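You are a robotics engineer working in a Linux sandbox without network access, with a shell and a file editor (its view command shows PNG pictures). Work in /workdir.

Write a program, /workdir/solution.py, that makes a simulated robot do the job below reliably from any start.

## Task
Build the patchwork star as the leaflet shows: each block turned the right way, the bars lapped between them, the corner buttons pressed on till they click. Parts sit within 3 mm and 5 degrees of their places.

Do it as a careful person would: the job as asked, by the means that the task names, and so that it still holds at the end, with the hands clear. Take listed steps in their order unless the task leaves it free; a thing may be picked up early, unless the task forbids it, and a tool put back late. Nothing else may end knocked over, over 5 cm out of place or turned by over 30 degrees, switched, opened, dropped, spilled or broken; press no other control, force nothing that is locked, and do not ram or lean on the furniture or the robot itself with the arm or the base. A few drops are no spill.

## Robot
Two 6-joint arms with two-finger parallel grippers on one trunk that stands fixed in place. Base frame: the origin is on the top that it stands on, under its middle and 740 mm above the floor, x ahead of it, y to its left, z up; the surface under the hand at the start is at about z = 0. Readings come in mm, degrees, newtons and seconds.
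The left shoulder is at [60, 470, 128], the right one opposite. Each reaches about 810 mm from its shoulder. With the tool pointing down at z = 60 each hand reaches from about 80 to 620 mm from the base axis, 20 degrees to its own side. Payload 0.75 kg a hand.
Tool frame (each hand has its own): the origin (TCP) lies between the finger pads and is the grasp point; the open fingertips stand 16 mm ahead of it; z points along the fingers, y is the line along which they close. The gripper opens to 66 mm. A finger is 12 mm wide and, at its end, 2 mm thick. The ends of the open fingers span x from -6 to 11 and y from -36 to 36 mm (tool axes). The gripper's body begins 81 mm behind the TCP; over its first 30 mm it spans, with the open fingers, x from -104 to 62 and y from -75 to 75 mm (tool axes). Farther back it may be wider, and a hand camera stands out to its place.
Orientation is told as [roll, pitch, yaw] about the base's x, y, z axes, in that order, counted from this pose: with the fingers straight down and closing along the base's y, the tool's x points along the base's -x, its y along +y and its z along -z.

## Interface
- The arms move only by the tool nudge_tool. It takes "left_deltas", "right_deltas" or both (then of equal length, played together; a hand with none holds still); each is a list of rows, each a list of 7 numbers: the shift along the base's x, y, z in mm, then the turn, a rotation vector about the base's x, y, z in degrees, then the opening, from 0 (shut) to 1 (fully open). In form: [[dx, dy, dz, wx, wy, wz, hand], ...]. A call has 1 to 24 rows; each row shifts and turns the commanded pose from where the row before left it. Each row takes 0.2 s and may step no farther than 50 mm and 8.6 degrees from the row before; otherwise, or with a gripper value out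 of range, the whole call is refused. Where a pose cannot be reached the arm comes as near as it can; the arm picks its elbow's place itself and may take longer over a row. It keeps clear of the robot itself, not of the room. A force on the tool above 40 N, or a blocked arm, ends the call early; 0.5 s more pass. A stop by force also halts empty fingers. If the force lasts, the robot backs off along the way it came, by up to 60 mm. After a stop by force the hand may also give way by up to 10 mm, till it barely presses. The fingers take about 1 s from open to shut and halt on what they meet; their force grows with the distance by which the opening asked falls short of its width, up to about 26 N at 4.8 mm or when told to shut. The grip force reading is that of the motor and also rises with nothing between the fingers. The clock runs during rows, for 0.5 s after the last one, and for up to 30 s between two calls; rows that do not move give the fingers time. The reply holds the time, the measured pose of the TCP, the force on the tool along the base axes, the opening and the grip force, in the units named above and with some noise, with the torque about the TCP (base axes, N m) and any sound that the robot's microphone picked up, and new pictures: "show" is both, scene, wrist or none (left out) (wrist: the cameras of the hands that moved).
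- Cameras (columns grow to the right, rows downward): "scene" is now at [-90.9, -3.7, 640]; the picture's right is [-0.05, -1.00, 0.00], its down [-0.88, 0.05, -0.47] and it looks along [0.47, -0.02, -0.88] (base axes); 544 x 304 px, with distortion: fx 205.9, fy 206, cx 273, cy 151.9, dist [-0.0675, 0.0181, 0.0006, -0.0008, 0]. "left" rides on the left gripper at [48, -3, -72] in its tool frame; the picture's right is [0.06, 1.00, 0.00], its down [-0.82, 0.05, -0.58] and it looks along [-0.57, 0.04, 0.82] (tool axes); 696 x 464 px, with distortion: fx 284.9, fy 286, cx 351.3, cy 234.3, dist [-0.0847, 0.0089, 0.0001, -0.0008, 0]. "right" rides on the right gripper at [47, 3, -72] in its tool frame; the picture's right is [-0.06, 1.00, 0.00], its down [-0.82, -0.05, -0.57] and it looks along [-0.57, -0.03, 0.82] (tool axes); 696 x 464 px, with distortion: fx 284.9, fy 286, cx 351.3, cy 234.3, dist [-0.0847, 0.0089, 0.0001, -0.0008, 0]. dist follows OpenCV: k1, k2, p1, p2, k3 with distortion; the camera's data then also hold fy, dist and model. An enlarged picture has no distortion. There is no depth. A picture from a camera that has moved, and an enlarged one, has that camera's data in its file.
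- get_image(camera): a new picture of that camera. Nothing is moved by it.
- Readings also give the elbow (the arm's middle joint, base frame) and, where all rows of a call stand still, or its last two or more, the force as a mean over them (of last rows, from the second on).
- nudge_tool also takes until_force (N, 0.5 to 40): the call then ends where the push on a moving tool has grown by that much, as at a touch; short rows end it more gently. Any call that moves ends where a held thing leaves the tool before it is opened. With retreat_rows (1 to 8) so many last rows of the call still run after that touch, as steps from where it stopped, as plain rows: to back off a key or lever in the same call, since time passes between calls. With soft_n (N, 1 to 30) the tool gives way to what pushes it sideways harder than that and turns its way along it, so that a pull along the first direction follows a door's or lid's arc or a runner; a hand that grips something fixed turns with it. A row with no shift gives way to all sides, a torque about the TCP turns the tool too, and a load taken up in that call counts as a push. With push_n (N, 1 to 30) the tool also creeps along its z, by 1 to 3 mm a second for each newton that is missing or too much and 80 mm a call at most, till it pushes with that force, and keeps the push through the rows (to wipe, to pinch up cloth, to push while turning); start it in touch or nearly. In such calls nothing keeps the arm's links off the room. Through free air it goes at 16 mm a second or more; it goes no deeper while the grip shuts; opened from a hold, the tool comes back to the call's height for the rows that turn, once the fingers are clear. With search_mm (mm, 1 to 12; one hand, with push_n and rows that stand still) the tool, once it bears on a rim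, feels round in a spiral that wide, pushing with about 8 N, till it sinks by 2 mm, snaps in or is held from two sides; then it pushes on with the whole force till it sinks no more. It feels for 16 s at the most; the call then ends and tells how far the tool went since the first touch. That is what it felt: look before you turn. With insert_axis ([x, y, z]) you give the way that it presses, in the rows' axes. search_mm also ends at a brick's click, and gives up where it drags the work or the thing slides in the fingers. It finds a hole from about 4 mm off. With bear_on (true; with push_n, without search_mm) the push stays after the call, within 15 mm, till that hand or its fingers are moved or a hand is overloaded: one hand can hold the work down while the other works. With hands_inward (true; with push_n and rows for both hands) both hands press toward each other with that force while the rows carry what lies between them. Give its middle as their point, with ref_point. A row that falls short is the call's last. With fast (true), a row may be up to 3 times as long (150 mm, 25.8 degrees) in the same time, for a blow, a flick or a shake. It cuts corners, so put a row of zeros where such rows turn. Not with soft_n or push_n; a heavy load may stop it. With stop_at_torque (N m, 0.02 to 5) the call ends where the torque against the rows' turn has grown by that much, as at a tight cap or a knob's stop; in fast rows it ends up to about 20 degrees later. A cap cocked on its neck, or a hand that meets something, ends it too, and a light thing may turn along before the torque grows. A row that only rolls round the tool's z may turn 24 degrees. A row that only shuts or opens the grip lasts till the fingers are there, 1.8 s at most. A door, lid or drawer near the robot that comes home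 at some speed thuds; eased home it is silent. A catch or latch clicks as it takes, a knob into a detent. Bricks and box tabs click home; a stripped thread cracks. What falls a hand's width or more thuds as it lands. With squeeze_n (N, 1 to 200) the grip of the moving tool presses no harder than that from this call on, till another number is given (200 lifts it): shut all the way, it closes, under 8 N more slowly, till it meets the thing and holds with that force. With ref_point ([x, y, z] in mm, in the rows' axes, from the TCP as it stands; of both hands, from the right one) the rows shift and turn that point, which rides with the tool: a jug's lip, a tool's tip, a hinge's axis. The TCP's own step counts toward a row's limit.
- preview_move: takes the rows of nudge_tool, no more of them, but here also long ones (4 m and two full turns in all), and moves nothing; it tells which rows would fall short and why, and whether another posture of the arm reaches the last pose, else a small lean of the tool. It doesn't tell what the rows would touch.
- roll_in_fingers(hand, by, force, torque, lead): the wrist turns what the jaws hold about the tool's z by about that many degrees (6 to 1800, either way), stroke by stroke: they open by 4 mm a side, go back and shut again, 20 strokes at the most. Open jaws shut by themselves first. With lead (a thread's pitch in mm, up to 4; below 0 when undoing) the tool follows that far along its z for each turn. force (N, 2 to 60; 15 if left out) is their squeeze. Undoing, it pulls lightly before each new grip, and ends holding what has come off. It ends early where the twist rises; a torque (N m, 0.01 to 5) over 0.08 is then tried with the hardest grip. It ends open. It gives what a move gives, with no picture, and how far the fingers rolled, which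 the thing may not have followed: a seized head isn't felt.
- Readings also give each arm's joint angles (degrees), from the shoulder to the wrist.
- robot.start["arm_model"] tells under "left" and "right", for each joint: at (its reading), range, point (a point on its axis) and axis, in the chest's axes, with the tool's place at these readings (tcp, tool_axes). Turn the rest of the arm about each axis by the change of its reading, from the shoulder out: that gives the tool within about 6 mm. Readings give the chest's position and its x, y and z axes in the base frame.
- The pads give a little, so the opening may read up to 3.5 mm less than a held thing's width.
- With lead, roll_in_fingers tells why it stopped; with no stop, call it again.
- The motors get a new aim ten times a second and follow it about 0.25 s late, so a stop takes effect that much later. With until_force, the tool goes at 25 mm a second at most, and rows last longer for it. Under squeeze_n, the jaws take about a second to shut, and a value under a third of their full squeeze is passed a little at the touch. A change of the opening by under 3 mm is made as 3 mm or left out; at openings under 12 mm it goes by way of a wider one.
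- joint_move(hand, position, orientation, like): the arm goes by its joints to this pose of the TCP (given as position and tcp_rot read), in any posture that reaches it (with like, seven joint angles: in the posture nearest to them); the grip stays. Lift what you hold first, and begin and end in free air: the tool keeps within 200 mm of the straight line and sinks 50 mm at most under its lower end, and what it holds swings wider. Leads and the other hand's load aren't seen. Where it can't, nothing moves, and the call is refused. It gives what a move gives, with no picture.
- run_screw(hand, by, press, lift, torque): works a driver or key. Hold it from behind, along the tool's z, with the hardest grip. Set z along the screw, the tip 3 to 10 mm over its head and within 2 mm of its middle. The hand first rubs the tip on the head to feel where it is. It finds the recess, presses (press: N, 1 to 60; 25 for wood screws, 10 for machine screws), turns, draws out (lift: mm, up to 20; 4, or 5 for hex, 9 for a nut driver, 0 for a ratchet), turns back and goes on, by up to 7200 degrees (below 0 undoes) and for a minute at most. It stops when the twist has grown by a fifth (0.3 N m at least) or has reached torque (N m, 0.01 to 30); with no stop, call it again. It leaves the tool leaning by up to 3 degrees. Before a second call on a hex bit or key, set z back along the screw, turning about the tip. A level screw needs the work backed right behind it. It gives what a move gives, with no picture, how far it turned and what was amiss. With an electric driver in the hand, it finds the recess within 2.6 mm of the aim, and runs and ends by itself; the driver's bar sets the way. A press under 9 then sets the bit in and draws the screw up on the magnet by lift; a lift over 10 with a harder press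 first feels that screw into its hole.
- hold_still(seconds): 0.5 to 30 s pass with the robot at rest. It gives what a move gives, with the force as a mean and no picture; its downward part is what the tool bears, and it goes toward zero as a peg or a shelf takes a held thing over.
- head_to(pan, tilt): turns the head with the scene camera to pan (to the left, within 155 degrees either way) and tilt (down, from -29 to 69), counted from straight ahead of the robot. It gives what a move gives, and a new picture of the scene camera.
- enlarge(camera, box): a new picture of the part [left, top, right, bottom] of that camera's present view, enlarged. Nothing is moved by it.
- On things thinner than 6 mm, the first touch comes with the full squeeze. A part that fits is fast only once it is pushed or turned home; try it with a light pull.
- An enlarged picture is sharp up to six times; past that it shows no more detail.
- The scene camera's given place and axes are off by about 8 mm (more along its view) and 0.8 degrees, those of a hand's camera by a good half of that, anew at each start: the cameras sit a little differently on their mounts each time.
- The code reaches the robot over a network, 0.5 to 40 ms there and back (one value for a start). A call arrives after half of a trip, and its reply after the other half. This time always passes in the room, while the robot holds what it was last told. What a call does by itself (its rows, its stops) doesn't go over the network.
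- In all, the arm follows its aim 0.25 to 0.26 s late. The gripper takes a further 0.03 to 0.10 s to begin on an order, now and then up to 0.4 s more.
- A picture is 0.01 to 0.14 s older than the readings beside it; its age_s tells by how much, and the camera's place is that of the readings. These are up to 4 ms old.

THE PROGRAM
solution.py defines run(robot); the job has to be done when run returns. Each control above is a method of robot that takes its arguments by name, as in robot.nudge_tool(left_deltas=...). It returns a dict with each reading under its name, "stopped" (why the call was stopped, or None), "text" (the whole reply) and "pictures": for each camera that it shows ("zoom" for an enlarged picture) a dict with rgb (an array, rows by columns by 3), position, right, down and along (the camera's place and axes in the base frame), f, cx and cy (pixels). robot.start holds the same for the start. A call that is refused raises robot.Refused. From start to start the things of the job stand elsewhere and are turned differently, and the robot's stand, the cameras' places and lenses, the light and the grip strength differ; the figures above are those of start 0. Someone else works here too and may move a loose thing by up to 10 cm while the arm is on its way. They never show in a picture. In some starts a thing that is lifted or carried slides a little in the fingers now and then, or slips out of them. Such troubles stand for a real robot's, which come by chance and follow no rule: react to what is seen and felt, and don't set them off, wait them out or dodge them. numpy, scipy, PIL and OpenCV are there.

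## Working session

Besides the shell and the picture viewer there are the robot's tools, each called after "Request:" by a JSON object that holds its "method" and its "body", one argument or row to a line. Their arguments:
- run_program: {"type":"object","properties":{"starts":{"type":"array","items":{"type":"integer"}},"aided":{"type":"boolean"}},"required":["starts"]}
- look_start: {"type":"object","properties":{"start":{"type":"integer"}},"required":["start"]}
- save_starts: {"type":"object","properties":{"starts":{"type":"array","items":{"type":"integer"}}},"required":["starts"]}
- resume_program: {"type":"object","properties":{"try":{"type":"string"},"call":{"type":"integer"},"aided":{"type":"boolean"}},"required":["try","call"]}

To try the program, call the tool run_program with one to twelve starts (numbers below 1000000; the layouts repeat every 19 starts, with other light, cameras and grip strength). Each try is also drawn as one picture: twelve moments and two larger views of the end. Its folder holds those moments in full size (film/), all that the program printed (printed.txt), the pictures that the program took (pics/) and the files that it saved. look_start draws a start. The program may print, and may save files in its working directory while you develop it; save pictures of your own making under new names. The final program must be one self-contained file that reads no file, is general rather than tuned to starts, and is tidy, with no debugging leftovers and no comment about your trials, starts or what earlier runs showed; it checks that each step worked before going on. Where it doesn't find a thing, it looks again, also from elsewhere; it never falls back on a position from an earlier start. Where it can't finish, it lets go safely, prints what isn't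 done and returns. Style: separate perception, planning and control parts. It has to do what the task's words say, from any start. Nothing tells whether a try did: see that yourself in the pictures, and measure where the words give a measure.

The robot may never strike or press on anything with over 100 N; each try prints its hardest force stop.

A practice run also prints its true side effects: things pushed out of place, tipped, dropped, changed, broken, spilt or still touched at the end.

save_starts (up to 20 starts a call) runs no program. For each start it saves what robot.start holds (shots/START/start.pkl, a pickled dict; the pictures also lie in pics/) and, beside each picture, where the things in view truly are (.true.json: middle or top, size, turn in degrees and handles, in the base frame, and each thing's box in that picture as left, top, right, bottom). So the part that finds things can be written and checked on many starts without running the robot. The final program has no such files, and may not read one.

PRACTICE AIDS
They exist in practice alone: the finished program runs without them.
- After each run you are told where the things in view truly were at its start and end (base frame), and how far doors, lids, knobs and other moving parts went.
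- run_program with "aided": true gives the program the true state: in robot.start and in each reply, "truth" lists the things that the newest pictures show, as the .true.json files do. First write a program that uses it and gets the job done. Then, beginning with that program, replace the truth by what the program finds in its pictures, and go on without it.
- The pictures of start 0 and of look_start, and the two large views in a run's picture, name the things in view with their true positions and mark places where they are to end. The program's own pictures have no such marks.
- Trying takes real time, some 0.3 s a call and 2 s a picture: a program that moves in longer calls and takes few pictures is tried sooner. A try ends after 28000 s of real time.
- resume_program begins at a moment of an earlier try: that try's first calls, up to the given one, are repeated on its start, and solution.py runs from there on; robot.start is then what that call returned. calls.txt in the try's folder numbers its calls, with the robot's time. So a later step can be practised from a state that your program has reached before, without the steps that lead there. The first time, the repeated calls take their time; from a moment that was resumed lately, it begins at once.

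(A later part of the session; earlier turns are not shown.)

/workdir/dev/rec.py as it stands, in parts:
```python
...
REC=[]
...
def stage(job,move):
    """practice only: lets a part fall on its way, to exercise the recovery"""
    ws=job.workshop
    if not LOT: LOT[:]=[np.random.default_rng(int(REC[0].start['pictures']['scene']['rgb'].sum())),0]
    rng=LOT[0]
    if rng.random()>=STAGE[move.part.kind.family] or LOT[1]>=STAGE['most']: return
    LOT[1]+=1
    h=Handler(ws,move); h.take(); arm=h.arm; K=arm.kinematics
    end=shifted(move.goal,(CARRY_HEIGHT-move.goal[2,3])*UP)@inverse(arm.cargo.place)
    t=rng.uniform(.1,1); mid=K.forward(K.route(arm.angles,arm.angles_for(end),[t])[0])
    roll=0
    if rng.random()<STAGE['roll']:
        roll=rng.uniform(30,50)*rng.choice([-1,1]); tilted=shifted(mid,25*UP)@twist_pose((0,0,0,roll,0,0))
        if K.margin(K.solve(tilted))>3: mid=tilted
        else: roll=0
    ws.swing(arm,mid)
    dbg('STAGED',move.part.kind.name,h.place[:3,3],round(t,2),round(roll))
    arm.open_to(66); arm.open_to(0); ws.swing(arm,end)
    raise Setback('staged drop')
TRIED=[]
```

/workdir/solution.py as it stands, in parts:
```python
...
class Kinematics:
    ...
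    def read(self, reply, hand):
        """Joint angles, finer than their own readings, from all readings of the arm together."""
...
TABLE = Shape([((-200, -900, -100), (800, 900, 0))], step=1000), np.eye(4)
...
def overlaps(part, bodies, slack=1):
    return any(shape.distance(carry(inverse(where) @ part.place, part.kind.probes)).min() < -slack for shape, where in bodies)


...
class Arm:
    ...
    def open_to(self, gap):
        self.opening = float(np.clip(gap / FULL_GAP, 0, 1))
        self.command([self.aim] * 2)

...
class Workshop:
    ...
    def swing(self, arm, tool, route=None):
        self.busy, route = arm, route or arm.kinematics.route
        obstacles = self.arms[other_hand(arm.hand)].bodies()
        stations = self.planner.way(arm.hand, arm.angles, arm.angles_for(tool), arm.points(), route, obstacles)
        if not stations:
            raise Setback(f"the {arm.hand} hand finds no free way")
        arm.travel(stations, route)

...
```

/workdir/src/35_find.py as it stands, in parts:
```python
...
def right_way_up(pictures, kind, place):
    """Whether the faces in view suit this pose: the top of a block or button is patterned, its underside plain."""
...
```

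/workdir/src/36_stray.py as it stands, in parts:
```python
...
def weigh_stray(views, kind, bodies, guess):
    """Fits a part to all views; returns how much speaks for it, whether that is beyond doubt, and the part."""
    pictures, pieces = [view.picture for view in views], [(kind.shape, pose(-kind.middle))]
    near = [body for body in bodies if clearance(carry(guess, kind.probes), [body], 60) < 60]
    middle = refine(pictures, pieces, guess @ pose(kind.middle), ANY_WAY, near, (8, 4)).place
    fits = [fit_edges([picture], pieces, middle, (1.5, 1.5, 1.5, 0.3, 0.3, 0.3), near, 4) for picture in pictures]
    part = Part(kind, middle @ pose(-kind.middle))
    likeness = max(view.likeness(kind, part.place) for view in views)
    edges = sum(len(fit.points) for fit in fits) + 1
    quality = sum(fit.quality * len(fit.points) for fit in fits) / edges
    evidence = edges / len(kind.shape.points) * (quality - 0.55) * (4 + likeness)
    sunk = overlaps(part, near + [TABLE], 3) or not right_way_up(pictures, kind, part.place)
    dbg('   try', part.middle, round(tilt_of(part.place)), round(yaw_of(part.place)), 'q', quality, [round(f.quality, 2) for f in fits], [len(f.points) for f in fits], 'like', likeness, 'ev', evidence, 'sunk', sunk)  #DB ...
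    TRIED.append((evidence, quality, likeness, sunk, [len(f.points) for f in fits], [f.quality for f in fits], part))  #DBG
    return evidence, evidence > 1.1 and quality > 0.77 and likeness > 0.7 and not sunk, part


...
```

```bash
cd /workdir && cat src/60_arm.py src/70_workshop.py
```

```text
# ======================================================================================
# Control: one soft arm
# ======================================================================================


class Setback(Exception):
    """A step did not work out; the job takes stock and goes on from there."""


class Arm:
    """Drives one arm to true poses, allowing for its sag and for the friction of its joints.

    The robot takes only steps of its commanded pose, so aim is an estimate of that pose as joint angles.
    A joint starts to move once its aim leads by more than its PLAY.
    """

    PLAY = np.array([0.2, 0.85, 0.5, 0.2, 0.28, 0.25])
    SAG = np.array([0, 0.16, 0.04, 0.5, 0.5, 0])
    FINEST = np.array([0.03, 0.03, 0.04, 0.08, 0.08, 0.08])
    ROW_SHIFT, ROW_TURN, ROWS = 32.0, 7.0, 24
    CONTACT = 6.0

    def __init__(self, robot, hand):
        self.robot, self.hand = robot, hand
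        self.model = ArmModel(robot.start, hand)
        self.kinematics = self.model.kinematics
        self.note(robot.start)
        self.aim = self.holding_aim(self.q)
        self.opening = min(1.0, self.gap / FULL_GAP)
        self.clicks = 0
        self.cargo = None

    def note(self, reply):
        self.reply = reply
        self.q = self.kinematics.read(reply, self.hand)
        self.angles = self.model.true_angles(self.q)
        self.tool = self.kinematics.forward(self.angles)
        self.gap = reply[self.hand + "_finger_gap"]
        self.force = np.array(reply[self.hand + "_force"], float)

    def points(self):
        """Points on the outside of the hand and of what it carries, in the tool's frame."""
        points = hand_points(max(self.gap, self.opening * FULL_GAP))
        if self.cargo:
            points = np.vstack([points, carry(self.cargo.place, self.cargo.kind.shape.points[::3])])
        return points

    @property
    def holding(self):
        return self.cargo is not None and self.gap > grip_width(self.cargo.kind, inverse(self.cargo.place)) - 4

    @property
    def away(self):
        return np.linalg.norm(self.tool[:3, 3] - rest_pose(self.hand)[:3, 3]) > 40

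    def bodies(self):
        """The hand and what it carries, each as (shape, pose)."""
        return [(HAND, self.tool)] + ([(self.cargo.kind.shape, self.tool @ self.cargo.place)] if self.cargo else [])

    def fingers(self):
        return [carry(self.tool, corners) for side in (-1, 1) for corners in finger_corners(self.gap, side)]

    def outline(self):
        """The whole arm as convex pieces, each given by its corners in the room."""
        elbow, wrist, _, _ = self.kinematics.chain(self.angles)
        links = [np.vstack([end + JOINT_HOUSING, elbow + JOINT_HOUSING]) for end in (self.kinematics.shoulder, wrist)]
        return self.fingers() + [carry(self.tool, piece) for piece in PALM_PIECES] + links

    def holding_aim(self, q):
        return q - self.SAG * self.kinematics.load(q)

    def command(self, aims, **options):
        """Sends one row for each aim."""
        poses = [self.kinematics.forward(aim) for aim in [self.aim] + list(aims)]
        rows = [[*map(float, last[:3, 3] - first[:3, 3]), *map(float, rotation_vector(last[:3, :3] @ first[:3, :3].T)),
                 float(self.opening)] for first, last in zip(poses, poses[1:])]
        for begin in range(0, len(rows), self.ROWS):
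            part = rows[begin:begin + self.ROWS]
            self.note(self.robot.nudge_tool(**{self.hand + "_deltas": part}, **options))
            self.aim = np.array(aims[begin + len(part) - 1])
            self.clicks += any(sound in str(self.reply.get("heard")) for sound in ("snap", "click"))
            if self.reply["stopped"]:
                self.aim = self.q.copy()
                raise Setback(f"the {self.hand} arm was stopped: {self.reply['stopped']}")

    def follow(self, way, touching=False):
        """Moves along a list of true joint angles, one row each; in free air, learns where the aim stands."""
        expected, heading, aims = self.q, np.zeros(6), []
        for angles in way:
            goal = self.model.readings(angles)
            heading = np.sign(goal - expected) * (abs(goal - expected) > self.FINEST)
            expected = np.where(heading != 0, goal, expected)
            aims.append(self.holding_aim(expected) + self.PLAY * heading)
        before = self.q
        self.command(aims)
        if touching or self.force[2] > self.CONTACT:
            return
        lead = self.aim - self.holding_aim(self.q)
        moved = (heading != 0) & (abs(self.q - before) > self.FINEST)
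        likely = np.where(moved, 0.35 * lead + 0.65 * self.PLAY * heading, lead)
        self.aim = self.aim - lead + np.clip(likely, -1.2 * self.PLAY, 1.2 * self.PLAY)

    def rows_between(self, first, last, route, pace=1.0):
        """True joint angles, row by row, from first to last, with a gentle end."""
        for count in itertools.count(1):
            fractions = np.arange(1, count + 1) / count
            way = route(first, last, fractions + 0.5 * fractions ** 2 * (1 - fractions))
            if any(angles is None for angles in way):
                raise Setback(f"the {self.hand} arm cannot reach that far")
            poses = [self.kinematics.forward(angles) for angles in [first] + way]
            steps = np.array([pose_twist(inverse(a) @ b) for a, b in zip(poses, poses[1:])]).reshape(-1, 2, 3)
            if (np.linalg.norm(steps, axis=2) < pace * np.array([self.ROW_SHIFT, self.ROW_TURN])).all():
                return way

    def travel(self, stations, route):
        stations = [self.angles] + list(stations)
        self.follow([angles for first, last in zip(stations, stations[1:])
                     for angles in self.rows_between(first, last, route)])

    def angles_for(self, tool):
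        angles = self.kinematics.solve(tool)
        if self.kinematics.margin(angles) < -4:
            raise Setback(f"the {self.hand} arm cannot reach that far")
        return angles

    def move(self, tool, pace=0.5, touching=False):
        self.follow(self.rows_between(self.angles, self.angles_for(tool), self.kinematics.route, pace), touching)

    def rise_to(self, height):
        """Moves up, slowly at first, till hand and cargo are at this height; empty fingers first slide out."""
        out = UP if self.cargo else pad_frame(self.tool)[:3, 2]
        needed = max(height - carry(self.tool, self.points())[:, 2].min(), 0 if self.cargo else 35)
        for way in np.arange(needed, 3, -2):
            clear = shifted(self.tool, min(way, 35) * out)
            stations = [self.kinematics.solve(tool) for tool in (clear, shifted(clear, max(way - 35, 0) * UP))]
            if min(map(self.kinematics.margin, stations)) > -4:
                route = self.kinematics.route
                self.follow(self.rows_between(self.angles, stations[0], route, 0.25) + self.rows_between(*stations, route, 0.5))
                return

    def release(self):
        """Opens the fingers a little and draws them clear."""
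        self.relax()
        self.open_to(self.gap + LEAVING_ROOM + 1)
        self.cargo = None
        self.rise_to(CARRY_HEIGHT + 10)

    def abandon(self):
        """Lowers the cargo onto whatever is under it and lets go."""
        for _ in range(40):
            if self.force[2] > self.CONTACT or carry(self.tool, self.points())[:, 2].min() < 0:
                break
            self.move(shifted(self.tool, -7 * UP), touching=True)
        self.release()

    def nudge(self, *twists, **options):
        """Shifts and turns the aim, one row for each twist, along the room's axes and about the tool's middle."""
        aims, tool = [], self.kinematics.forward(self.model.true_angles(self.aim))
        for twist in twists:
            tool = pose(tool[:3, 3] + twist[:3], rotation(twist[3:]) @ tool[:3, :3])
            aims.append(self.model.readings(self.angles_for(tool)))
        self.command(aims, **options)

    def settle(self, tool, tolerance=1.5, tries=4):
        """Moves to a pose close by, and corrects until the tool is there."""
        for _ in range(tries):
            error = pose_twist(inverse(self.tool) @ tool)
            if np.linalg.norm(error[:3]) < tolerance and np.linalg.norm(error[3:]) < tolerance / 2:
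                break
            self.move(tool)

    def open_to(self, gap):
        self.opening = float(np.clip(gap / FULL_GAP, 0, 1))
        self.command([self.aim] * 2)

    def relax(self):
        """Stops pushing."""
        self.command([self.holding_aim(self.q)])

    def picture(self, pushing=False):
        """A picture of the hand's camera, taken at rest."""
        self.command([self.aim if pushing else self.holding_aim(self.q)], show="wrist")
        return Picture(self.reply["pictures"][self.hand], self.tool @ self.model.mount, self.fingers())

# ======================================================================================
# Control: looking about and moving through the room
# ======================================================================================


class Workshop:
    """The robot at its table: keeps the picture of the world up to date and moves the hands through it."""

    HEAD_TILT = 55
    OVERVIEW_SLOPES, OVERVIEW_FOCAL = np.array([0.88, 0.46]), 600
    SEARCH_SPOTS = lattice((150, 420), (0, -250, 250, -500, 500), [0])[:, :2]

    def __init__(self, robot):
        self.robot = robot
        self.arms = {hand: Arm(robot, hand) for hand in HANDS}
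        self.world = World()
        self.planner = Planner(self.world, {hand: arm.kinematics for hand, arm in self.arms.items()})
        self.head, self.head_correction = None, np.eye(4)
        self.whites = {}
        self.busy = None

    def turn_head(self, pan):
        data = self.robot.head_to(pan=pan, tilt=self.HEAD_TILT)["pictures"]["scene"]
        self.head = Picture(data, camera_pose(data) @ self.head_correction)

    def enlarged(self, corners):
        box = np.clip([corners.min(0), corners.max(0)], 0, self.head.size).astype(int).ravel().tolist()
        return self.robot.enlarge(camera="scene", box=box)["pictures"]["zoom"]

    def head_picture(self, data):
        return Picture(data, self.head.place, [piece for arm in self.arms.values() if arm.away for piece in arm.outline()])

    def overview(self, pan=0):
        """A sharp picture of the table from the head, joined from four enlarged ones."""
        self.turn_head(pan)
        middle, half = self.head.middle, self.head.focal * self.OVERVIEW_SLOPES
        tiles = [matched(self.enlarged(np.array([middle - 4 * np.array(side), middle + half * side])), self.head)
                 for side in itertools.product((-1, 1), repeat=2)]
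        picture = self.head_picture(stitched(tiles, self.OVERVIEW_FOCAL))
        self.whites["scene"] = table_colour([picture])  #DBG
        return ColourView(picture, table_colour([picture]))

    def close_up(self, points):
        """An enlarged picture from the head that takes in these points."""
        if not self.head.sees(points).all():
            self.turn_head(float(np.degrees(np.arctan2(*points.mean(0)[1::-1])) / 2))
        return self.head_picture(self.enlarged(self.head.project(points)))

    def look_for_board(self):
        """Returns an overview that shows the board, and the board's pose in it."""
        for pan in (0, 20, -20):
            view = self.overview(pan)
            fit = find_board(view, self.world)
            if fit.quality > 0.7:
                return view, fit.place
        raise Setback("the board is not to be seen")

    def aligned(self, view, seen_board):
        """The same view, with the camera put where the board's known pose says that it is."""
        view.picture.place = self.world.board @ inverse(seen_board) @ view.picture.place
        return ColourView(view.picture, view.white)

    def calibrate(self):
        """Learns the errors of both arms and of the head camera; begins anew if the board is moved meanwhile."""
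        self.rest()
        view, seen = self.look_for_board()
        for _ in range(3):
            self.world.board = levelled(seen)
            self.world.fixtures = find_leaflets(self.aligned(view, seen))
            calibration, before = Calibration(self.robot.start, self.world.board), seen
            for hand, arm in self.arms.items():
                pictures = []
                for angles in self.planner.viewpoints(hand, arm.model.mount):
                    self.go(arm, arm.kinematics.forward(angles), route=joint_route)
                    pictures.append(arm.picture())
                    calibration.add(hand, arm.q, pictures[-1], self.world.assembly())
                self.whites[hand] = table_colour(pictures)
            self.rest()
            view, seen = self.look_for_board()
            if calibration.sound() and np.abs(pose_twist(inverse(before) @ seen)).max() < 3:
                for hand, arm in self.arms.items():
                    arm.model = calibration.models[hand]
                    arm.note(arm.reply)
                self.world.board = levelled(calibration.board)
                self.head_correction = inverse(view.picture.place) @ self.world.board @ inverse(seen) @ view.picture.place
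                return
        raise Setback("the arms' views of the board do not agree")

    def glance(self):
        """Finds the board anew and returns the overview."""
        view, seen = self.look_for_board()
        self.world.board = levelled(seen)
        return self.aligned(view, seen)

    def survey(self):
        """Finds the board, the leaflets and the loose parts anew, up to the first one that has fallen."""
        world = self.world
        suspects = [part for part in world.parts if part.stray or part.doubted]
        earlier = [part for part in world.parts if part not in suspects]
        likely = [part.middle[:2] for part in suspects] + ([self.busy.tool[:2, 3]] if self.busy else [])
        self.rest()
        overviews = [self.glance()]
        world.fixtures, world.parts = find_leaflets(overviews[0]), []
        seen, covered = recall_parts(overviews[0], earlier, world.bodies())
        world.parts = seen + covered
        self.add_parts(overviews[0], suspects)
        for pan in (-25, 25):
            if world.missing():
                view = self.overview(pan)
                fit = fit_edges([view.picture], world.assembly(), world.board, HEAD_SPREAD)
                overviews.append(self.aligned(view, fit.place) if fit.quality > 0.7 else view)
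                self.add_parts(overviews[-1], suspects)
        for kind in world.missing():
            if world.strays():
                break
            if not self.seek(kind, overviews, likely, [part.place for part in suspects if part.kind is kind]):
                for part in covered:
                    part.doubted = True

    def add_parts(self, view, suspects):
        """Notes the parts that a view shows upright on the table, but for those that need a closer look."""
        self.world.parts += [Part(part.kind, levelled(part.place))
                             for part in find_parts(view, self.world.missing(), self.world.bodies())
                             if all(np.linalg.norm((part.middle - other.middle)[:2]) > 15 for other in suspects)]

    def leads(self, kind, overviews, likely):
        """Where to look for a part, as (spot, radius, guessed poses, overview): the likely spots first.

        Spots where the head sees nothing of it come last, and only once the work can't go on without the part.
        """
        def facing(spot):
            return max(overviews, key=lambda view: -np.linalg.norm(view.picture.project([np.r_[spot, 0]]) - view.picture.middle))

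        for spots in (likely, self.SEARCH_SPOTS):
            found = [rough_poses([facing(spot)], kind, self.world.bodies(), spot, REGION, 1)[0] for spot in spots]
            for score, place in sorted(found, key=lambda pair: -pair[0]):
                if score > 0.9:
                    spot = carry(place, kind.middle)[:2]
                    yield spot, VICINITY, [place], facing(spot)
            if spots is likely or not self.world.next_parts():
                yield from ((spot, REGION, [], facing(spot)) for spot in spots)

    def seek(self, kind, overviews, likely, last_poses):
        """Looks closely for a part that may lie any way up; tells whether it was found."""
        searched = []
        for spot, radius, guesses, overview in self.leads(kind, overviews, likely):
            if any(np.linalg.norm(spot - other) < 25 and radius <= reach for other, reach in searched):
                continue
            searched.append((spot, radius))
            dbg('SEEK', kind.name, spot, radius)  #DBG
            views, bodies = self.close_views(np.r_[spot, 15]), self.world.bodies()
            if views:
                views.append(overview)
                keep('seek', kind=kind.name, spot=spot, radius=radius, views=[(dict(rgb=cv2.imencode('.png', np.clip(v.picture.rgb, 0, 255).astype(np.uint8))[1], f=v.picture.focal[0], fy=v.picture.focal[1], cx=v.picture.middle[0] + .5, cy=v.picture.middle[1] + .5, dist=v.picture.distortion), v.picture.place, v.picture.blockers, v.white) for v in views]); snapshot(self)  #DBG
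                guesses += last_poses + [place for _, place in rough_poses(views, kind, bodies, spot, radius, 4)]
                guesses += [self.world.board @ slot.local for slot in self.world.next_slots() if slot.kind is kind]
                part = find_stray(views, kind, bodies, guesses)
                if part:
                    dbg('FOUND', part.stray, part.middle, round(tilt_of(part.place))); keep('found', place=part.place)  #DBG
                    self.world.parts.append(part)
                    return True
        return False

    def close_views(self, target):
        """Two views of a target from the hand that gets nearest to it, or none."""
        for arm in sorted(self.arms.values(), key=lambda each: np.linalg.norm(each.kinematics.shoulder - target)):
            views = []
            for tool in self.planner.lookouts(arm.hand, arm.model.mount, target, self.head.place[:3, 3]):
                arm.opening = 1.0
                self.go(arm, tool)
                views.append(self.view(arm))
            if views:
                return views
        return []

    def rest(self):
        for arm in self.arms.values():
            if arm.away:
                self.swing(arm, rest_pose(arm.hand))
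        self.busy = None

    def make_room(self, arm):
        """Parks the other hand."""
        other = self.arms[other_hand(arm.hand)]
        if other.away:
            self.swing(other, rest_pose(other.hand))
        self.busy = arm

    def go(self, arm, tool, route=None):
        self.make_room(arm)
        self.swing(arm, tool, route)

    def swing(self, arm, tool, route=None):
        self.busy, route = arm, route or arm.kinematics.route
        obstacles = self.arms[other_hand(arm.hand)].bodies()
        stations = self.planner.way(arm.hand, arm.angles, arm.angles_for(tool), arm.points(), route, obstacles)
        if not stations:
            raise Setback(f"the {arm.hand} hand finds no free way")
        arm.travel(stations, route)

    def view(self, arm):
        return ColourView(arm.picture(), self.whites[arm.hand])
```

```bash
cd /workdir && cat src/80_handle.py src/90_job.py
```

```text
# ======================================================================================
# Control: taking, setting down and fitting in
# ======================================================================================


class Handler:
    """Takes the part of a planned move, from where it lies or from the other hand, and sets it down."""

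    def __init__(self, workshop, move):
        self.workshop, self.world, self.move = workshop, workshop.world, move
        self.arm, self.other = workshop.arms[move.hand], workshop.arms[other_hand(move.hand)]
        self.kind = move.part.kind

    @property
    def place(self):
        return self.arm.tool @ self.arm.cargo.place

    def see_part(self, guess, reaches, tolerance):
        """Measures where the part to be taken lies for this hand."""
        view, place, stray = self.workshop.view(self.arm), guess, self.move.part.stray
        others = self.world.bodies(without=self.move.part) + [(HAND, self.other.tool)]
        for reach in reaches:
            fit = fit_part(view.picture, self.kind, place, others, reach, (5, 5, 4, 1, 1, 1) if stray else (8, 8, 5, 0.3, 0.3, 5))
            place = fit.place
        keep('hover', hand=self.arm.hand, kind=self.kind.name, cam=view.picture.place, tool=self.arm.tool, place=place, board=self.world.board, filled=[x.filled for x in self.world.slots])  #DBG
        dbg('hover', round(fit.quality, 2), round(view.likeness(self.kind, place), 2), pose_twist(inverse(guess) @ place))  #DBG
        if fit.quality < (0.55 if self.kind is BUTTON else 0.68) or np.linalg.norm(place[:2, 3] - guess[:2, 3]) > tolerance:
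            raise Setback(f"the {self.kind.name} is not where it was")
        if stray:
            return place
        if not turned_right(view, self.kind, place) or not right_way_up([view.picture], self.kind, place):
            raise Setback(f"the {self.kind.name} does not lie as it seemed to")
        return level_pose(*place[:3, 3], yaw_of(guess if self.kind is BUTTON else place))

    def see_held(self, pictures, others=(), fresh=False):
        """Measures how the part sits in the fingers."""
        if not self.arm.holding:
            raise Setback(f"the {self.kind.name} has slipped out")
        fit = track_held(pictures, self.kind, self.place, self.arm.tool, others, fresh)
        dbg('  held', round(fit.quality, 2), pose_twist(inverse(self.place) @ fit.place))  #DBG
        if fit.quality > 0.5:
            self.arm.cargo.place = inverse(self.arm.tool) @ fit.place
        return fit.quality > 0.5

    def grasp(self, place):
        """Comes down on the part, with two looks on the way, and closes the fingers on it."""
        arm, grip = self.arm, self.move.grip
        width = grip_width(self.kind, grip)
        arm.opening = min(1.0, (width + self.move.room) / FULL_GAP)
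        self.workshop.swing(arm, backed_off(place @ grip, CARRY_HEIGHT))
        place = self.see_part(place, (12, 6) if self.move.part.stray else (24, 8), 16)
        outline = carry(inverse(pad_frame(place @ grip)) @ place, self.kind.shape.points)
        arm.settle(backed_off(place @ grip, outline[abs(outline[:, 0]) < 30, 2].max() + 17), 2.5)
        place = self.see_part(place, (8,), 6)
        arm.move(backed_off(place @ grip, 1), 0.3)
        arm.settle(place @ grip, 1.5, 2)
        dbg('at part', pose_twist(inverse(place @ grip) @ arm.tool), arm.force)  #DBG
        held = inverse(arm.tool) @ place
        arm.open_to(0)
        dbg('gripped', arm.gap, arm.force)  #DBG
        if abs(arm.gap - width + 1) > 3:
            arm.open_to(width + self.move.room)
            raise Setback(f"the fingers did not close on the {self.kind.name}")
        arm.cargo = Part(self.kind, held)

    def take(self):
        self.workshop.make_room(self.arm)
        self.move.part.doubted = True
        self.grasp(self.move.part.place)
        self.world.parts.remove(self.move.part)
        self.arm.rise_to(CARRY_HEIGHT)
        self.see_held([self.arm.picture()], fresh=True)

    def take_over(self):
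        """Has the other hand hold out the bar, and takes it from there."""
        giver = self.other
        self.workshop.go(giver, self.move.part.place @ inverse(giver.cargo.place))
        giver.relax()
        self.grasp(giver.tool @ giver.cargo.place)
        giver.release()
        self.workshop.make_room(self.arm)
        self.see_held([self.arm.picture()], fresh=True)

    def set_down(self, insist=False):
        """Stands the part at the goal; unless told to insist, keeps hold of it where something else lies there."""
        def over_goal(height):
            return shifted(self.move.goal, height * UP) @ inverse(self.arm.cargo.place)

        self.workshop.go(self.arm, over_goal(CARRY_HEIGHT))
        self.see_held([self.arm.picture()])
        self.arm.move(over_goal(8))
        self.arm.move(over_goal(-2), 0.15, touching=True)
        height = self.place[2, 3] - self.move.goal[2, 3]
        dbg('down', pose_twist(inverse(self.move.goal) @ self.place), self.arm.force)  #DBG
        if height > 5 and not insist:
            raise Setback(f"something lies where the {self.kind.name} was to be put down")
        self.world.parts.append(settled(Part(self.kind, shifted(self.place, -height * UP))))
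        self.arm.release()


class Fitter(Handler):
    """Brings the part of a planned move into its slot, and makes sure that it sits there."""

    TRIMS = ((0, 0), (0, 0), (1.5, 0), (-1.5, 0), (0, 1), (0, -1), (3, 0), (-3, 0))
    LIGHT_PUSH, FIRM_PUSH, HARD_PUSH = 8.0, 18.0, 30.0

    def __init__(self, workshop, move):
        super().__init__(workshop, move)
        self.slot, self.clicks = move.slot, self.arm.clicks
        self.board, self.seat_on_board = self.world.board, inverse(self.world.board) @ move.goal

    @property
    def seat(self):
        return self.board @ self.seat_on_board

    @property
    def error(self):
        return misplacement(self.kind, self.place, self.seat)

    @property
    def ends(self):
        return end_heights(self.kind, self.place, self.seat)

    @property
    def clicked(self):
        return self.arm.clicks > self.clicks

    def over_seat(self, height, aside=(0, 0)):
        grip = inverse(self.arm.cargo.place) if self.arm.cargo else self.move.grip
        return self.seat @ level_pose(*aside, height) @ grip

    def built(self):
        return [(shape, self.board @ local) for shape, local in self.world.assembly()]

    def fill(self):
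        self.take()
        self.workshop.go(self.arm, self.over_seat(CARRY_HEIGHT - self.seat[2, 3]))
        self.fit_in()
        self.make_sure(by_sight=True)

    def approve(self):
        """Makes sure of a part that has dropped into its slot."""
        self.workshop.go(self.arm, self.over_seat(CARRY_HEIGHT - self.seat[2, 3]))
        self.make_sure(by_sight=False)
        self.world.parts.remove(self.move.part)

    def see_board(self, pushing=False, with_head=True):
        """Measures where the board stands for this hand; returns its picture and, for a dark bar, one of the head."""
        picture, part = self.arm.picture(pushing), [(self.kind.shape, self.place if self.arm.cargo else self.seat)]
        fit = track_board(picture, self.world, part)
        dbg('  board', round(fit.quality, 2), len(fit.points), pose_twist(inverse(self.world.board) @ fit.place))  #DBG
        if fit.quality < 0.6:
            raise Setback("the board is not where it was")
        self.world.board, self.board = levelled(fit.place), fit.place
        if self.kind is DARK and with_head:
            from_head = self.workshop.close_up(carry(self.seat, lattice((-135, 135), (-45, 45), (0, 70))))
            fit = refine([from_head], self.world.assembly(), self.board, HEAD_SPREAD, part, (20, 6))
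            from_head.place = self.board @ inverse(fit.place) @ from_head.place
            keep('head', cam=from_head.place, outline=self.arm.outline())  #DBG
            dbg('  head', round(fit.quality, 2))  #DBG
            if fit.quality > 0.6:
                return [picture, from_head]
        return [picture]

    def look(self, pushing=False, with_head=True):
        """Measures the seat and the held part together."""
        k = len(REC[0].log)  #DBG
        pictures = self.see_board(pushing, with_head)
        if not self.see_held(pictures, self.built()):
            raise Setback(f"the {self.kind.name} sits badly in the fingers")
        keep('look', k=k, hand=self.arm.hand, kind=self.kind.name, cam=pictures[0].place, tool=self.arm.tool, place=self.place, board=self.board, seat=self.seat, filled=[x.filled for x in self.world.slots])  #DBG
        dbg('look', self.error, self.arm.force)  #DBG

    def fit_in(self):
        """Lines the part up over its seat and sinks it; where it catches, draws it out and aims a little aside."""
        arm, top = self.arm, self.slot.catches[0]
        by_fixed_bar = self.kind.family == "block" and self.slot.local[1, 3] > PITCH / 2
        aside = self.seat_on_board[:2, :2].T @ (0, -3 * by_fixed_bar)
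        self.look(with_head=False)
        arm.settle(self.over_seat(max(top, BAR_HEIGHT * by_fixed_bar) + 15, aside), 2)
        for attempt, trim in enumerate(self.TRIMS):
            arm.move(self.over_seat(top + 9, aside))
            self.look()
            for height in (top + 5.5, top + 2):
                arm.move(self.over_seat(height, trim))
            dbg('ready', self.error, arm.force)  #DBG
            if all(self.sink_past(catch, trim) for catch in self.slot.catches):
                self.sink_home()
                dbg('RESULT', self.kind.name, self.slot.local[:2, 3], 'tries', attempt + 1)  #DBG
                arm.release()
                return
            self.draw_out(top + 15)
        raise Setback(f"the {self.kind.name} does not go in")

    def sink_past(self, catch, trim):
        """Lowers the part a little below the height of a catch; tells whether it slid past."""
        for depth in (3, 5, 7, 9):
            if self.ends.mean() < catch - 2.2 or self.arm.force[2] > self.LIGHT_PUSH:
                break
            self.arm.move(self.over_seat(catch - depth, trim), 0.07, touching=True)
            dbg('tap', self.error, self.arm.force)  #DBG
        if self.kind.family == "bar":
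            self.look(pushing=True)
        low, high = self.ends
        return low + high < 2 * (catch - 1.8) and high - low < 3.5

    def sink_home(self):
        """Lowers the part down its guides till the fingers can go no lower, or a button clicks."""
        end = HANDLING[self.kind.family].short_of_seat
        for goal in (end, end - 2):
            if self.error[2] > end + 0.8 and self.arm.force[2] < self.LIGHT_PUSH:
                self.arm.move(self.over_seat(goal, self.error[:2] / 2), 0.1, touching=True)
                dbg('sink', self.error, self.arm.force)  #DBG
        if self.kind is BUTTON:
            self.bear_down(self.FIRM_PUSH)

    def draw_out(self, height):
        """Lifts the part off its guides; a bar is kept level on the way, or it would wedge on a pin."""
        for _ in range(8 * (self.kind.family == "bar")):
            low, high = self.ends
            if low > self.slot.catches[0]:
                break
            if self.arm.force[2] < -self.LIGHT_PUSH:
                self.arm.release()
                raise Setback(f"the {self.kind.name} is stuck")
            self.arm.move(self.over_seat(max(high + 3, low + 7), self.error[:2]), 0.15, touching=True)
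            self.look()
        self.arm.move(self.over_seat(height, self.error[:2]), 0.25)

    def bear_down(self, push):
        """Pushes down, giving way to the side, till a click or till the push is reached."""
        arm = self.arm
        for _ in range(20):
            if self.clicked or arm.force[2] > push:
                break
            sideways = np.linalg.norm(arm.force[:2])
            arm.nudge((*(0.5 * arm.force[:2] * max(0.0, 1 - 4 / (sideways + 1e-9))), -2, 0, 0, 0))
            dbg('bear', arm.tool[:3, 3], arm.force, 'CLICK' * self.clicked)  #DBG

    def make_sure(self, by_sight):
        """Looks at the part in its slot, and presses it home unless it is plainly there or has clicked."""
        k = len(REC[0].log)  #DBG
        pictures = self.see_board()
        fit = track_seated(pictures, self.kind, self.seat, self.built())
        keep('check', k=k, hand=self.arm.hand, kind=self.kind.name, cam=pictures[0].place, tool=self.arm.tool, place=fit.place, board=self.board, seat=self.seat, filled=[x.filled for x in self.world.slots])  #DBG
        dbg('CHECK', round(fit.quality, 2), pose_twist(inverse(self.seat) @ fit.place))  #DBG
        x, y, height, turn = misplacement(self.kind, fit.place, self.seat)
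        if self.kind is BUTTON and self.clicked:
            self.slot.filled = True
        elif fit.quality > 0.5 and np.hypot(x, y) < 2.5 and abs(turn) < 3:
            plain = by_sight and self.kind is not BUTTON and height < 2
            self.slot.filled = plain or self.press_home() or self.press_home()
        if not self.slot.filled:
            raise Setback(f"the {self.kind.name} does not sit in its place")

    def press_home(self):
        """Presses on the part's top, a bar's toward both ends; tells whether it was felt to sit down."""
        heights = [self.press(along) for along in ((-PITCH, PITCH) if self.kind.family == "bar" else [0])]
        return self.clicked or max(np.abs(heights)) < (2 if self.kind is BUTTON else 3.2)

    def press(self, along):
        """Presses with the shut fingertips; returns how far over its height in the finished star they met the part."""
        arm, turn = self.arm, self.arm.tool[:3, :3]
        spot = carry(self.seat, (along, 0, self.kind.height))
        tool = pose(spot - turn @ FINGERTIP, turn)
        arm.open_to(0)
        arm.settle(shifted(tool, 22 * UP), 2)
        arm.move(shifted(tool, 9 * UP), 0.2, touching=True)
        if arm.force[2] < self.LIGHT_PUSH:
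            arm.move(shifted(tool, 2 * UP), 0.1, touching=True)
        self.bear_down(self.HARD_PUSH if self.kind is BUTTON else 1.5 * self.LIGHT_PUSH)
        self.see_board(pushing=True, with_head=False)
        height = carry(inverse(self.seat) @ arm.tool, FINGERTIP)[2] - self.kind.height
        dbg('press', height, arm.force, 'CLICK' * self.clicked)  #DBG
        arm.relax()
        arm.rise_to(CARRY_HEIGHT + 10)
        return height

# ======================================================================================
# The job
# ======================================================================================


class Job:
    """Fills the slots step by step; after a setback it takes stock, clears up and plans anew."""

    PATIENCE = 12

    def __init__(self, robot):
        self.workshop = Workshop(robot)
        self.world, self.planner = self.workshop.world, self.workshop.planner
        self.troubles = (Setback, robot.Refused, ValueError)
        self.calibrated, self.inspected, self.visited = False, False, []

    def build(self):
        idle = 0
        while idle < self.PATIENCE:
            left = len(self.world.open_slots())
            try:
                if self.work():
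                    return
            except self.troubles as trouble:
                dbg('SETBACK', trouble); isinstance(trouble, Setback) or print(traceback.format_exc()[-600:])  #DBG
                print(f"Setback: {trouble}.")
            idle = 0 if len(self.world.open_slots()) < left else idle + 1

    def work(self):
        """Takes stock and works on from there; tells whether the star is finished."""
        self.free_hands()
        if not self.calibrated:
            self.workshop.calibrate()
            self.calibrated = True
        if not self.world.open_slots() and self.inspect():
            return True
        self.workshop.survey()
        dbg('SURVEY', len(self.world.parts), len(self.world.open_slots()))  #DBG
        while self.world.open_slots() and not self.world.strays() and self.make_move():
            self.planner.failures.clear()
        if self.world.strays():
            self.clear_up(self.world.strays()[0])
        return False

    def make_move(self):
        """Brings one part to its slot or toward it; where none can be had, shifts what may be in the way instead."""
        snapshot(self.workshop)  #DBG
        slots, parts, busy = self.world.next_slots(), self.world.next_parts(), self.workshop.busy
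        if not parts:
            raise Setback(f"no {slots[0].kind.name} is to be found")
        move = self.planner.next_move(parts, slots, busy and busy.hand)
        if move is None:
            self.shift(parts[0])
            return False
        dbg('MOVE', move.hand, move.part.kind.name, move.part.place[:2, 3], move.slot and move.slot.local[:2, 3], 'lean', round(180 - tilt_of(move.grip)), 'reach', round(np.linalg.norm((move.goal[:3, 3] - self.planner.kinematics[move.hand].shoulder)[:2])))  #DBG
        self.planner.failures.append(move.manner)
        stage(self, move)  #DBG
        if move.slot:
            Fitter(self.workshop, move).fill()
        else:
            handler = Handler(self.workshop, move)
            handler.take()
            handler.set_down()
        return True

    def clear_up(self, stray):
        """Presses a fallen part home if it has dropped into its slot, else picks it up."""
        snapshot(self.workshop)  #DBG
        for slot in self.world.next_slots():
            move = slot not in self.visited and lies_in(stray, slot, self.world.board) and self.planner.visit(stray, slot)
            if move:
                dbg('VISIT', move.hand, stray.kind.name)  #DBG
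                self.visited.append(slot)
                Fitter(self.workshop, move).approve()
                return
        self.shift(stray)

    def shift(self, part):
        """Stands a part on the open table; where the fingers can't get at it, one of its neighbours."""
        def gap(other):
            return clearance(carry(other.place, other.kind.shape.points), [(part.kind.shape, part.place)], 50)

        neighbours = sorted((other for other in self.world.parts if other is not part and gap(other) < 50), key=gap)
        move = next(filter(None, map(self.planner.rescue, [part] + neighbours)), None)
        if move is None:
            raise Setback(f"the {part.kind.name} can't be gripped")
        dbg('RESCUE', move.hand, move.part.kind.name, move.part.middle, 'cost', move.cost, 'room', move.room, 'pad', carry(move.grip, PAD_POINT), 'dir', move.grip[:3, 2])  #DBG
        self.planner.failures.append(move.manner)
        Handler(self.workshop, move).take()
        self.put_down(self.workshop.arms[move.hand])

    def put_down(self, arm):
        """Stands what a hand holds on the open table; a bar that it can't stand upright changes hands first."""
        kind, grip = arm.cargo.kind, inverse(arm.cargo.place)
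        if kind.family == "bar" and grip[2, 2] > -0.5:
            move = self.planner.handover(arm.hand, arm.cargo)
            if move:
                dbg('HANDOVER', move.hand, move.part.middle, round(yaw_of(move.part.place)), 'cost', move.cost, 'pad', carry(move.grip, PAD_POINT))  #DBG
                self.planner.failures.append(move.manner)
                Handler(self.workshop, move).take_over()
                return self.put_down(self.workshop.arms[move.hand])
        view = self.workshop.glance()
        spots = [spot for spot in self.planner.free_spots(arm.cargo) if view.bare(kind, spot)]
        move = self.planner.putting_down(arm.hand, arm.cargo, spots)
        dbg('PUT', len(spots), move and (move.goal[:3, 3], round(tilt_of(move.goal)), move.cost))  #DBG
        return Handler(self.workshop, move).set_down(insist=True) if move else arm.abandon()

    def free_hands(self):
        """Draws the hands clear of the table's things, and puts down what one of them still holds."""
        arms = [arm for arm in self.workshop.arms.values() if arm.away and self.calibrated]
        for arm in sorted(arms, key=lambda each: each.holding):
            if arm.holding and not any(other.holding for other in arms if other is not arm):
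                self.workshop.make_room(arm)
                arm.rise_to(CARRY_HEIGHT)
                self.put_down(arm)
            else:
                arm.release()

    def inspect(self):
        """A last look at the whole star; a slot that does not show its part's colours is opened once more."""
        self.workshop.rest()
        view = self.workshop.glance()
        snapshot(self.workshop)  #DBG
        wrong = [] if self.inspected else [slot for slot in self.world.slots if not shows_colours(view, self.world, slot)]
        self.inspected = True
        for slot in wrong:
            slot.filled = False
        return not wrong

    def leave(self):
        """Lets go safely, parks the hands and tells what is left to do."""
        try:
            for arm in self.workshop.arms.values():
                if arm.holding:
                    arm.abandon()
                elif arm.away:
                    arm.release()
            self.workshop.rest()
        except self.troubles as trouble:
            print(f"The hands are not parked: {trouble}.")
        left = [slot.kind.name for slot in self.world.open_slots()]
        print(f"Not in place: {', '.join(left)}." if left else "The star is finished.")


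def run(robot):
    robot = Rec(robot)  #DBG
    job = Job(robot)
    try:
        job.build()
    finally:
        job.leave()
        robot.save()  #DBG
```

```bash
cd /workdir && cat > dev/final.sh <<'EOF'
#!/bin/bash
# final build: the sources without the development lines
cd /workdir && cat src/*.py | grep -v '#DBG' > solution.py && python3 -c "import ast;ast.parse(open('solution.py').read())" && wc -l solution.py && grep -nE 'dbg|keep\(|snapshot|REC|TRIED|stage\(' solution.py; awk 'length>120' solution.py | wc -l
EOF
chmod +x dev/final.sh
python3 - <<'EOF'
import re
p='/workdir/src/36_stray.py'
s=open(p).read()
s=s.replace("    sunk = overlaps(part, near + [TABLE], 3) or not right_way_up(pictures, kind, part.place)","    possible = not overlaps(part, near + [TABLE], 3) and right_way_up(pictures, kind, part.place)\n    sunk = not possible  #DBG")
s=s.replace("likeness > 0.7 and not sunk, part","likeness > 0.7 and possible, part")
open(p,'w').write(s)
p='/workdir/dev/rec.py'
s=open(p).read()
s=s.replace("arm.open_to(66); arm.open_to(0); ws.swing(arm,end)","arm.open_to(66); arm.open_to(0)")
open(p,'w').write(s)
EOF
dev/final.sh; cat tmp/ev.py; cat dev/lib.py | head -90
```

```text
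2362 solution.py
31
import os; os.environ['OMP_NUM_THREADS']='1'; os.environ['OPENBLAS_NUM_THREADS']='1'
import sys; sys.path.insert(0,'/workdir/dev'); from lib import *
import lib, multiprocessing as mp
cv2.setNumThreads(1)
cases=pickle.load(open('tmp/cases.pkl','rb'))
def setup(c):
    n=c['seek']; views=[ColourView(Picture({**d,'rgb':cv2.imdecode(d['rgb'],1)},place,bl),white) for d,place,bl,white in n['views']]
    w,_=state([c['state']],10**6); return views,w,KINDS[n['kind']],n['spot']
def one(i):
    c=cases[i]; views,w,kind,spot=setup(c); note=''
    if c['run'][-3:]=='103' and c['k']<250 or c['run'][-3:]=='101' and 270<c['k']<330:
        old,_=state([c['prev']],10**6); lost={'103':(401,393),'101':(487,532)}[c['run'][-3:]]
        earlier=[p for p in old.parts if np.linalg.norm(p.middle[:2]-lost)>15]; w.parts=[]
        seen,cov=recall_parts(views[-1],earlier,w.bodies()); w.parts=seen+cov; new=find_parts(views[-1],w.missing(),w.bodies()); w.parts+=new
        note=f' cov{len(cov)} new{[p.middle.round() for p in new]} miss{[k.name for k in w.missing()]}'
        if not w.missing(): return f'{i} '+note
        kind=w.missing()[0]
    t=time.time()
    s,p=rough_poses(views[-1:],kind,w.bodies(),spot,REGION,1)[0]; lead=carry(p,kind.middle)
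    R=rough_poses(views,kind,w.bodies(),*((lead[:2],VICINITY) if s>.9 else (spot,REGION)),4); t1=time.time(); TRIED.clear()
    part=find_stray(views,kind,w.bodies(),[p for _,p in R]+[p]+[w.board@x.local for x in w.next_slots() if x.kind is kind])
    T=[(np.array(p),v) for p,v in c['truth'].items() if v[0].split()[-1]==kind.family]
    d=lambda m:min([999]+[np.linalg.norm(m-p) for p,_ in T])
    tt=[v[1] for p,v in T if abs(p[:2]-spot).max()<170]
    ok=[x for x in TRIED if not x[3]]; b=max(ok or TRIED,key=lambda x:x[0])
    return f"{i} {kind.name[:4]} {tt} h{s:.2f} d{d(lead):.0f} a{R[0][0]:.2f} {'FOUND' if part else 'none'} d{d(b[6].middle):.0f} t{tilt_of(b[6].place):.0f} ev{b[0]:.1f} q{b[1]:.2f} l{b[2]:.2f} {'sunk'*bool(b[3])}"+note
if __name__=='__main__':
    with mp.Pool(2) as P:
        for r in P.imap(one,[int(x) for x in sys.argv[1:]]): print(r,flush=True)
import pickle,sys,glob,time,types
import numpy as np, cv2
src=''.join(open(f).read() for f in sorted(glob.glob('/workdir/src/*.py')))
exec(compile(src,'src','exec'),globals())
sys.path.insert(0,'/workdir/dev')
from mont import mont
np.set_printoptions(suppress=True,precision=2,linewidth=200)
def load(run): return pickle.load(open(f'/workdir/runs/{run}/log.pkl','rb'))
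def pdata(entry,cam=None):
    ps=entry[2]['pictures']; p=dict(ps[cam or next(iter(ps))]); p['rgb']=cv2.imdecode(p['rgb'],1); return p
def canvas(pic,sc=1): return cv2.resize(pic.rgb[:,:,::-1],None,fx=sc,fy=sc,interpolation=cv2.INTER_CUBIC)
def dots(im,pic,P,col=(255,0,0),r=None):
    r=r or max(.9,im.shape[1]/pic.size[0]*.3)
    sc=im.shape[1]/pic.size[0]
    for u in pic.project(P):
        if abs(u).max()<5000:
            p=((u+.5)*sc-.5)*16; cv2.circle(im,(int(p[0]),int(p[1])),int(r*16),col,-1,cv2.LINE_AA,4)
    return im
def shade(im,pic):
    sc=im.shape[1]/pic.size[0]
    for h in pic.shadows:
        s=np.vstack([np.linspace(a,b,60) for a,b in zip(h,np.roll(h,-1,0))]); dots(im,pic,carry(pic.place,np.c_[s,np.ones(len(s))]*50),(0,255,0),.7)
    return im
I4=np.eye(4)
VERB=[0]
def dbg(*a):
    if VERB[0]: print(*[round(float(v),2) if isinstance(v,float) else v for v in a])
def calib(st):
    x,M,B=pickle.load(open('/workdir/tmp/cal.pkl','rb'))[st]; return x,M,B
def handpic(L,k,h,cal,cam=None):
    x,M,B=cal; K=Kinematics(L[0][2],h); o=x[12*HANDS.index(h):][:12]; r=L[k][2]
    T=K.forward(K.read(r,h)+o[:6]); C=T@M[h]@twist_pose(o[6:])
    return Picture(pdata(L[k],cam),C,[carry(T,c) for s in(-1,1) for c in finger_corners(r[h+'_finger_gap'],s)]),T
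def residuals(pic,pieces,place,others=()):
    P,Tn=visible_edges(pic,pieces,place,others); px=pic.project(P); al=pic.project(P+.1*Tn)-px; n=al[:,::-1]*(-1,1)/np.linalg.norm(al,axis=1,keepdims=True)
    f,s=pic.edges_across(px,n,3); v=s*np.exp(-.5*(f/1.2)**2); t=v.sum(1)
    return P,(v*f).sum(1)/(t+1e-9),t/(t+.2),n
def show(pic,pieces,place,others=(),sc=2,im=None):
    P,r,w,n=residuals(pic,pieces,place,others); im=shade(canvas(pic,sc),pic) if im is None else im
    dots(im,pic,P[w>.4],(255,0,0)); dots(im,pic,P[w<=.4],(0,0,255)); return im
PAL=np.zeros((2100,3),np.uint8)
for n_,c_ in dict(grey=(110,110,110),cream=(255,255,255),board=(150,220,240),light=(0,140,255),dark=(20,50,110),red=(0,0,230),teal=(160,160,0),yellow=(0,240,240)).items(): PAL[colour_bits(n_)]=c_
def scene(run,n=0):
    L=load(run); E=[l for l in L[1:] if l[0]=='enlarge'][4*n:4*n+4]; d=[pdata(l) for l in E]
    return L,Picture(stitched(d,620),camera_pose(d[0]))
def truth_pose(t,dyaw=0): return level_pose(*t['centre'][:2],0,t['yaw']+dyaw)
KINDS={k.name:k for k in (TEAL,RED,YELLOW,LIGHT,DARK,BUTTON)}
def notes(run): return pickle.load(open(f'/workdir/runs/{run}/notes.pkl','rb'))
def looked(L,N,k):
    n=[x[2] for x in N if k in(x[0],x[2].get('k')) and x[1] in('look','check','hover')][0]; h=n['hand']; k=n.get('k',k)
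    pic=Picture(pdata(L[k],h),n['cam'],[carry(n['tool'],c) for s in(-1,1) for c in finger_corners(L[k][2][h+'_finger_gap'],s)])
    w=World(board=n['board'])
    for s,f in zip(w.slots,n['filled']): s.filled=f
    return pic,w,KINDS[n['kind']],n
def overlay(L,N,k,sc=2):
    pic,w,kind,n=looked(L,N,k); im=show(pic,w.assembly(),w.board,[(kind.shape,n['place'])],sc)
    P,r,t,_=residuals(pic,[(kind.shape,I4)],n['place'],w.bodies()); dots(im,pic,P[t>.4],(0,255,255)); dots(im,pic,P[t<=.4],(255,0,255)); return im
def state(N,k):
    n=[x[2] for x in N if x[0]<=k and x[1]=='state'][-1]; w=World(board=n['board'])
    for s,f in zip(w.slots,n['filled']): s.filled=f
    w.parts=[Part(KINDS[a[0]],*a[1:]) for a in n['parts']]; w.fixtures=[(Shape(b,step=100),T) for b,T in n['fixtures']]
    return w,n
def overviews(L): return [k for k,l in enumerate(L) if l[0]=='head_to' and k+4<len(L) and all(x[0]=='enlarge' for x in L[k+1:k+5])]
def overview(L,N,k):
    w,n=state(N,max(k,[x[0] for x in N if x[1]=='state'][0])); p=Picture(stitched([pdata(l) for l in L[k+1:k+5]],600),camera_pose(pdata(L[k],'scene'))@n['head'])
    return ColourView(p,n['whites']['scene']),w
def u8(im): return im.clip(0,255).astype(np.uint8)
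def armmodel(L,N,h):
    n=[x[2] for x in N if x[1]=='state'][0]; m=ArmModel.__new__(ArmModel); m.kinematics=Kinematics(L[0][2],h); m.rated_mount=n['mounts'][h]; m.errors=n['errors'][h]; return m
def tool_at(L,m,k,h): return m.tool(m.kinematics.read(L[k][2],h))
def moves(run):
    out=[]
    for l in open(f'/workdir/runs/{run}/dbg.txt'):
        w=l.split()
        if w[1]=='MOVE': out.append(dict(k=int(w[0]),hand=w[2],kind=w[3],lean=int(w[-3]),reach=int(w[-1]),ev=[]))
        elif out: out[-1]['ev'].append((int(w[0]),w[1]))
    return out

def keep(*a,**k): pass
def seek_views(N,k):
    n=[x[2] for x in N if x[0]==k and x[1]=='seek'][0]
    return [ColourView(Picture({**d,'rgb':cv2.imdecode(d['rgb'],1)},place,bl),white) for d,place,bl,white in n['views']],KINDS[n['kind']],n['spot']
TRIED=[]
```

Request:
{"method": "run_program", "body": {
  "starts": [120,121]
}}

```text
start 120: the program ran to its end; ended at 1143 s after 771 calls; force stops 0; side effects: none; picture: runs/016_start120/film.png
truly, at the start (base frame, mm): patchwork board middle [395.0, 106.0, 25.0], turned -82.0 degrees; patchwork block middle [200.0, 282.0, 9.0], turned -116.0 degrees; patchwork block middle [390.0, 396.0, 9.0], turned 7.0 degrees; patchwork block middle [487.0, 532.0, 9.0], turned -103.0 degrees; patchwork block middle [215.0, 480.0, 9.0], turned -12.0 degrees; patchwork block middle [498.0, 306.0, 9.0], turned 174.0 degrees; patchwork block middle [262.0, 388.0, 9.0], turned -110.0 degrees; patchwork block middle [354.0, 309.0, 9.0], turned 176.0 degrees; patchwork block middle [332.0, 521.0, 9.0], turned -103.0 degrees; patchwork block middle [468.0, 431.0, 9.0], turned 2.0 degrees; light bar middle [361.0, -66.0, 14.0], turned 5.0 degrees; light bar middle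 [326.0, -114.0, 14.0], turned -2.0 degrees; light bar middle [369.0, -160.0, 14.0], turned -1.0 degrees; dark bar middle [333.0, -207.0, 14.0], turned -5.0 degrees; dark bar middle [378.0, -259.0, 14.0], turned 0.0 degrees; dark bar middle [391.0, -325.0, 14.0], turned 3.0 degrees
truly, at the end (base frame, mm): patchwork board middle [395.0, 106.0, 25.0], turned -82.0 degrees; patchwork block middle [395.0, 107.0, 21.0], turned 98.0 degrees; patchwork block middle [384.0, 177.0, 21.0], turned 9.0 degrees; patchwork block middle [465.0, 117.0, 21.0], turned -81.0 degrees; patchwork block middle [405.0, 36.0, 21.0], turned -172.0 degrees; patchwork block middle [325.0, 96.0, 21.0], turned 98.0 degrees; patchwork block middle [476.0, 46.0, 21.0], turned 8.0 degrees; patchwork block middle [454.0, 187.0, 21.0], turned 98.0 degrees; patchwork block middle [314.0, 166.0, 21.0], turned -172.0 degrees; patchwork block middle [335.0, 26.0, 21.0], turned -82.0 degrees; light bar middle [429.0, 112.0, 26.0], turned -82.0 degrees; light bar middle [359.0, 101.0, 26.0], turned -82.0 degrees; light bar middle [289.0, 91.0, 26.0], turned 98.0 degrees; dark bar middle [410.0, 1.0, 26.0], turned -172.0 degrees; dark bar middle [390.0, 142.0, 26.0], turned 8.0 degrees; dark bar middle [379.0, 212.0, 26.0], turned -172.0 degrees
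Setback: the teal block is not where it was.
The star is finished.

start 121: the program ran to its end; ended at 1075 s after 726 calls; force stops 0; side effects: none; picture: runs/016_start121/film.png
truly, at the start (base frame, mm): patchwork board middle [401.0, 32.0, 25.0], turned -89.0 degrees; patchwork block middle [202.0, 152.0, 9.0], turned -101.0 degrees; patchwork block middle [369.0, 274.0, 9.0], turned 1.0 degrees; patchwork block middle [469.0, 426.0, 9.0], turned -100.0 degrees; patchwork block middle [256.0, 398.0, 9.0], turned -26.0 degrees; patchwork block middle [480.0, 212.0, 9.0], turned 178.0 degrees; patchwork block middle [196.0, 289.0, 9.0], turned -100.0 degrees; patchwork block middle [294.0, 221.0, 9.0], turned 169.0 degrees; patchwork block middle [336.0, 399.0, 9.0], turned -86.0 degrees; patchwork block middle [469.0, 294.0, 9.0], turned -2.0 degrees; light bar middle [348.0, -151.0, 14.0], turned 12.0 degrees; light bar middle [347.0, -217.0, 14.0], turned -4.0 degrees; light bar middle [382.0, -261.0, 14.0], turned 0.0 degrees; dark bar middle [343.0, -300.0, 14.0], turned -2.0 degrees; dark bar middle [413.0, -338.0, 14.0], turned -1.0 degrees; dark bar middle [280.0, -385.0, 14.0], turned -5.0 degrees
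truly, at the end (base frame, mm): patchwork board middle [401.0, 32.0, 25.0], turned -89.0 degrees; patchwork block middle [401.0, 32.0, 21.0], turned 1.0 degrees; patchwork block middle [330.0, 31.0, 21.0], turned 91.0 degrees; patchwork block middle [400.0, 103.0, 21.0], turned 1.0 degrees; patchwork block middle [402.0, -39.0, 21.0], turned -179.0 degrees; patchwork block middle [472.0, 33.0, 21.0], turned -89.0 degrees; patchwork block middle [471.0, 104.0, 21.0], turned 91.0 degrees; patchwork block middle [329.0, 102.0, 21.0], turned -179.0 degrees; patchwork block middle [473.0, -38.0, 21.0], turned 1.0 degrees; patchwork block middle [331.0, -40.0, 21.0], turned -89.0 degrees; light bar middle [365.0, 31.0, 26.0], turned -89.0 degrees; light bar middle [294.0, 30.0, 26.0], turned -89.0 degrees; light bar middle [436.0, 32.0, 26.0], turned 91.0 degrees; dark bar middle [399.0, 139.0, 26.0], turned -179.0 degrees; dark bar middle [400.0, 67.0, 26.0], turned -179.0 degrees; dark bar middle [401.0, -4.0, 26.0], turned -179.0 degrees
Setback: the teal block is not where it was.
The star is finished.
```

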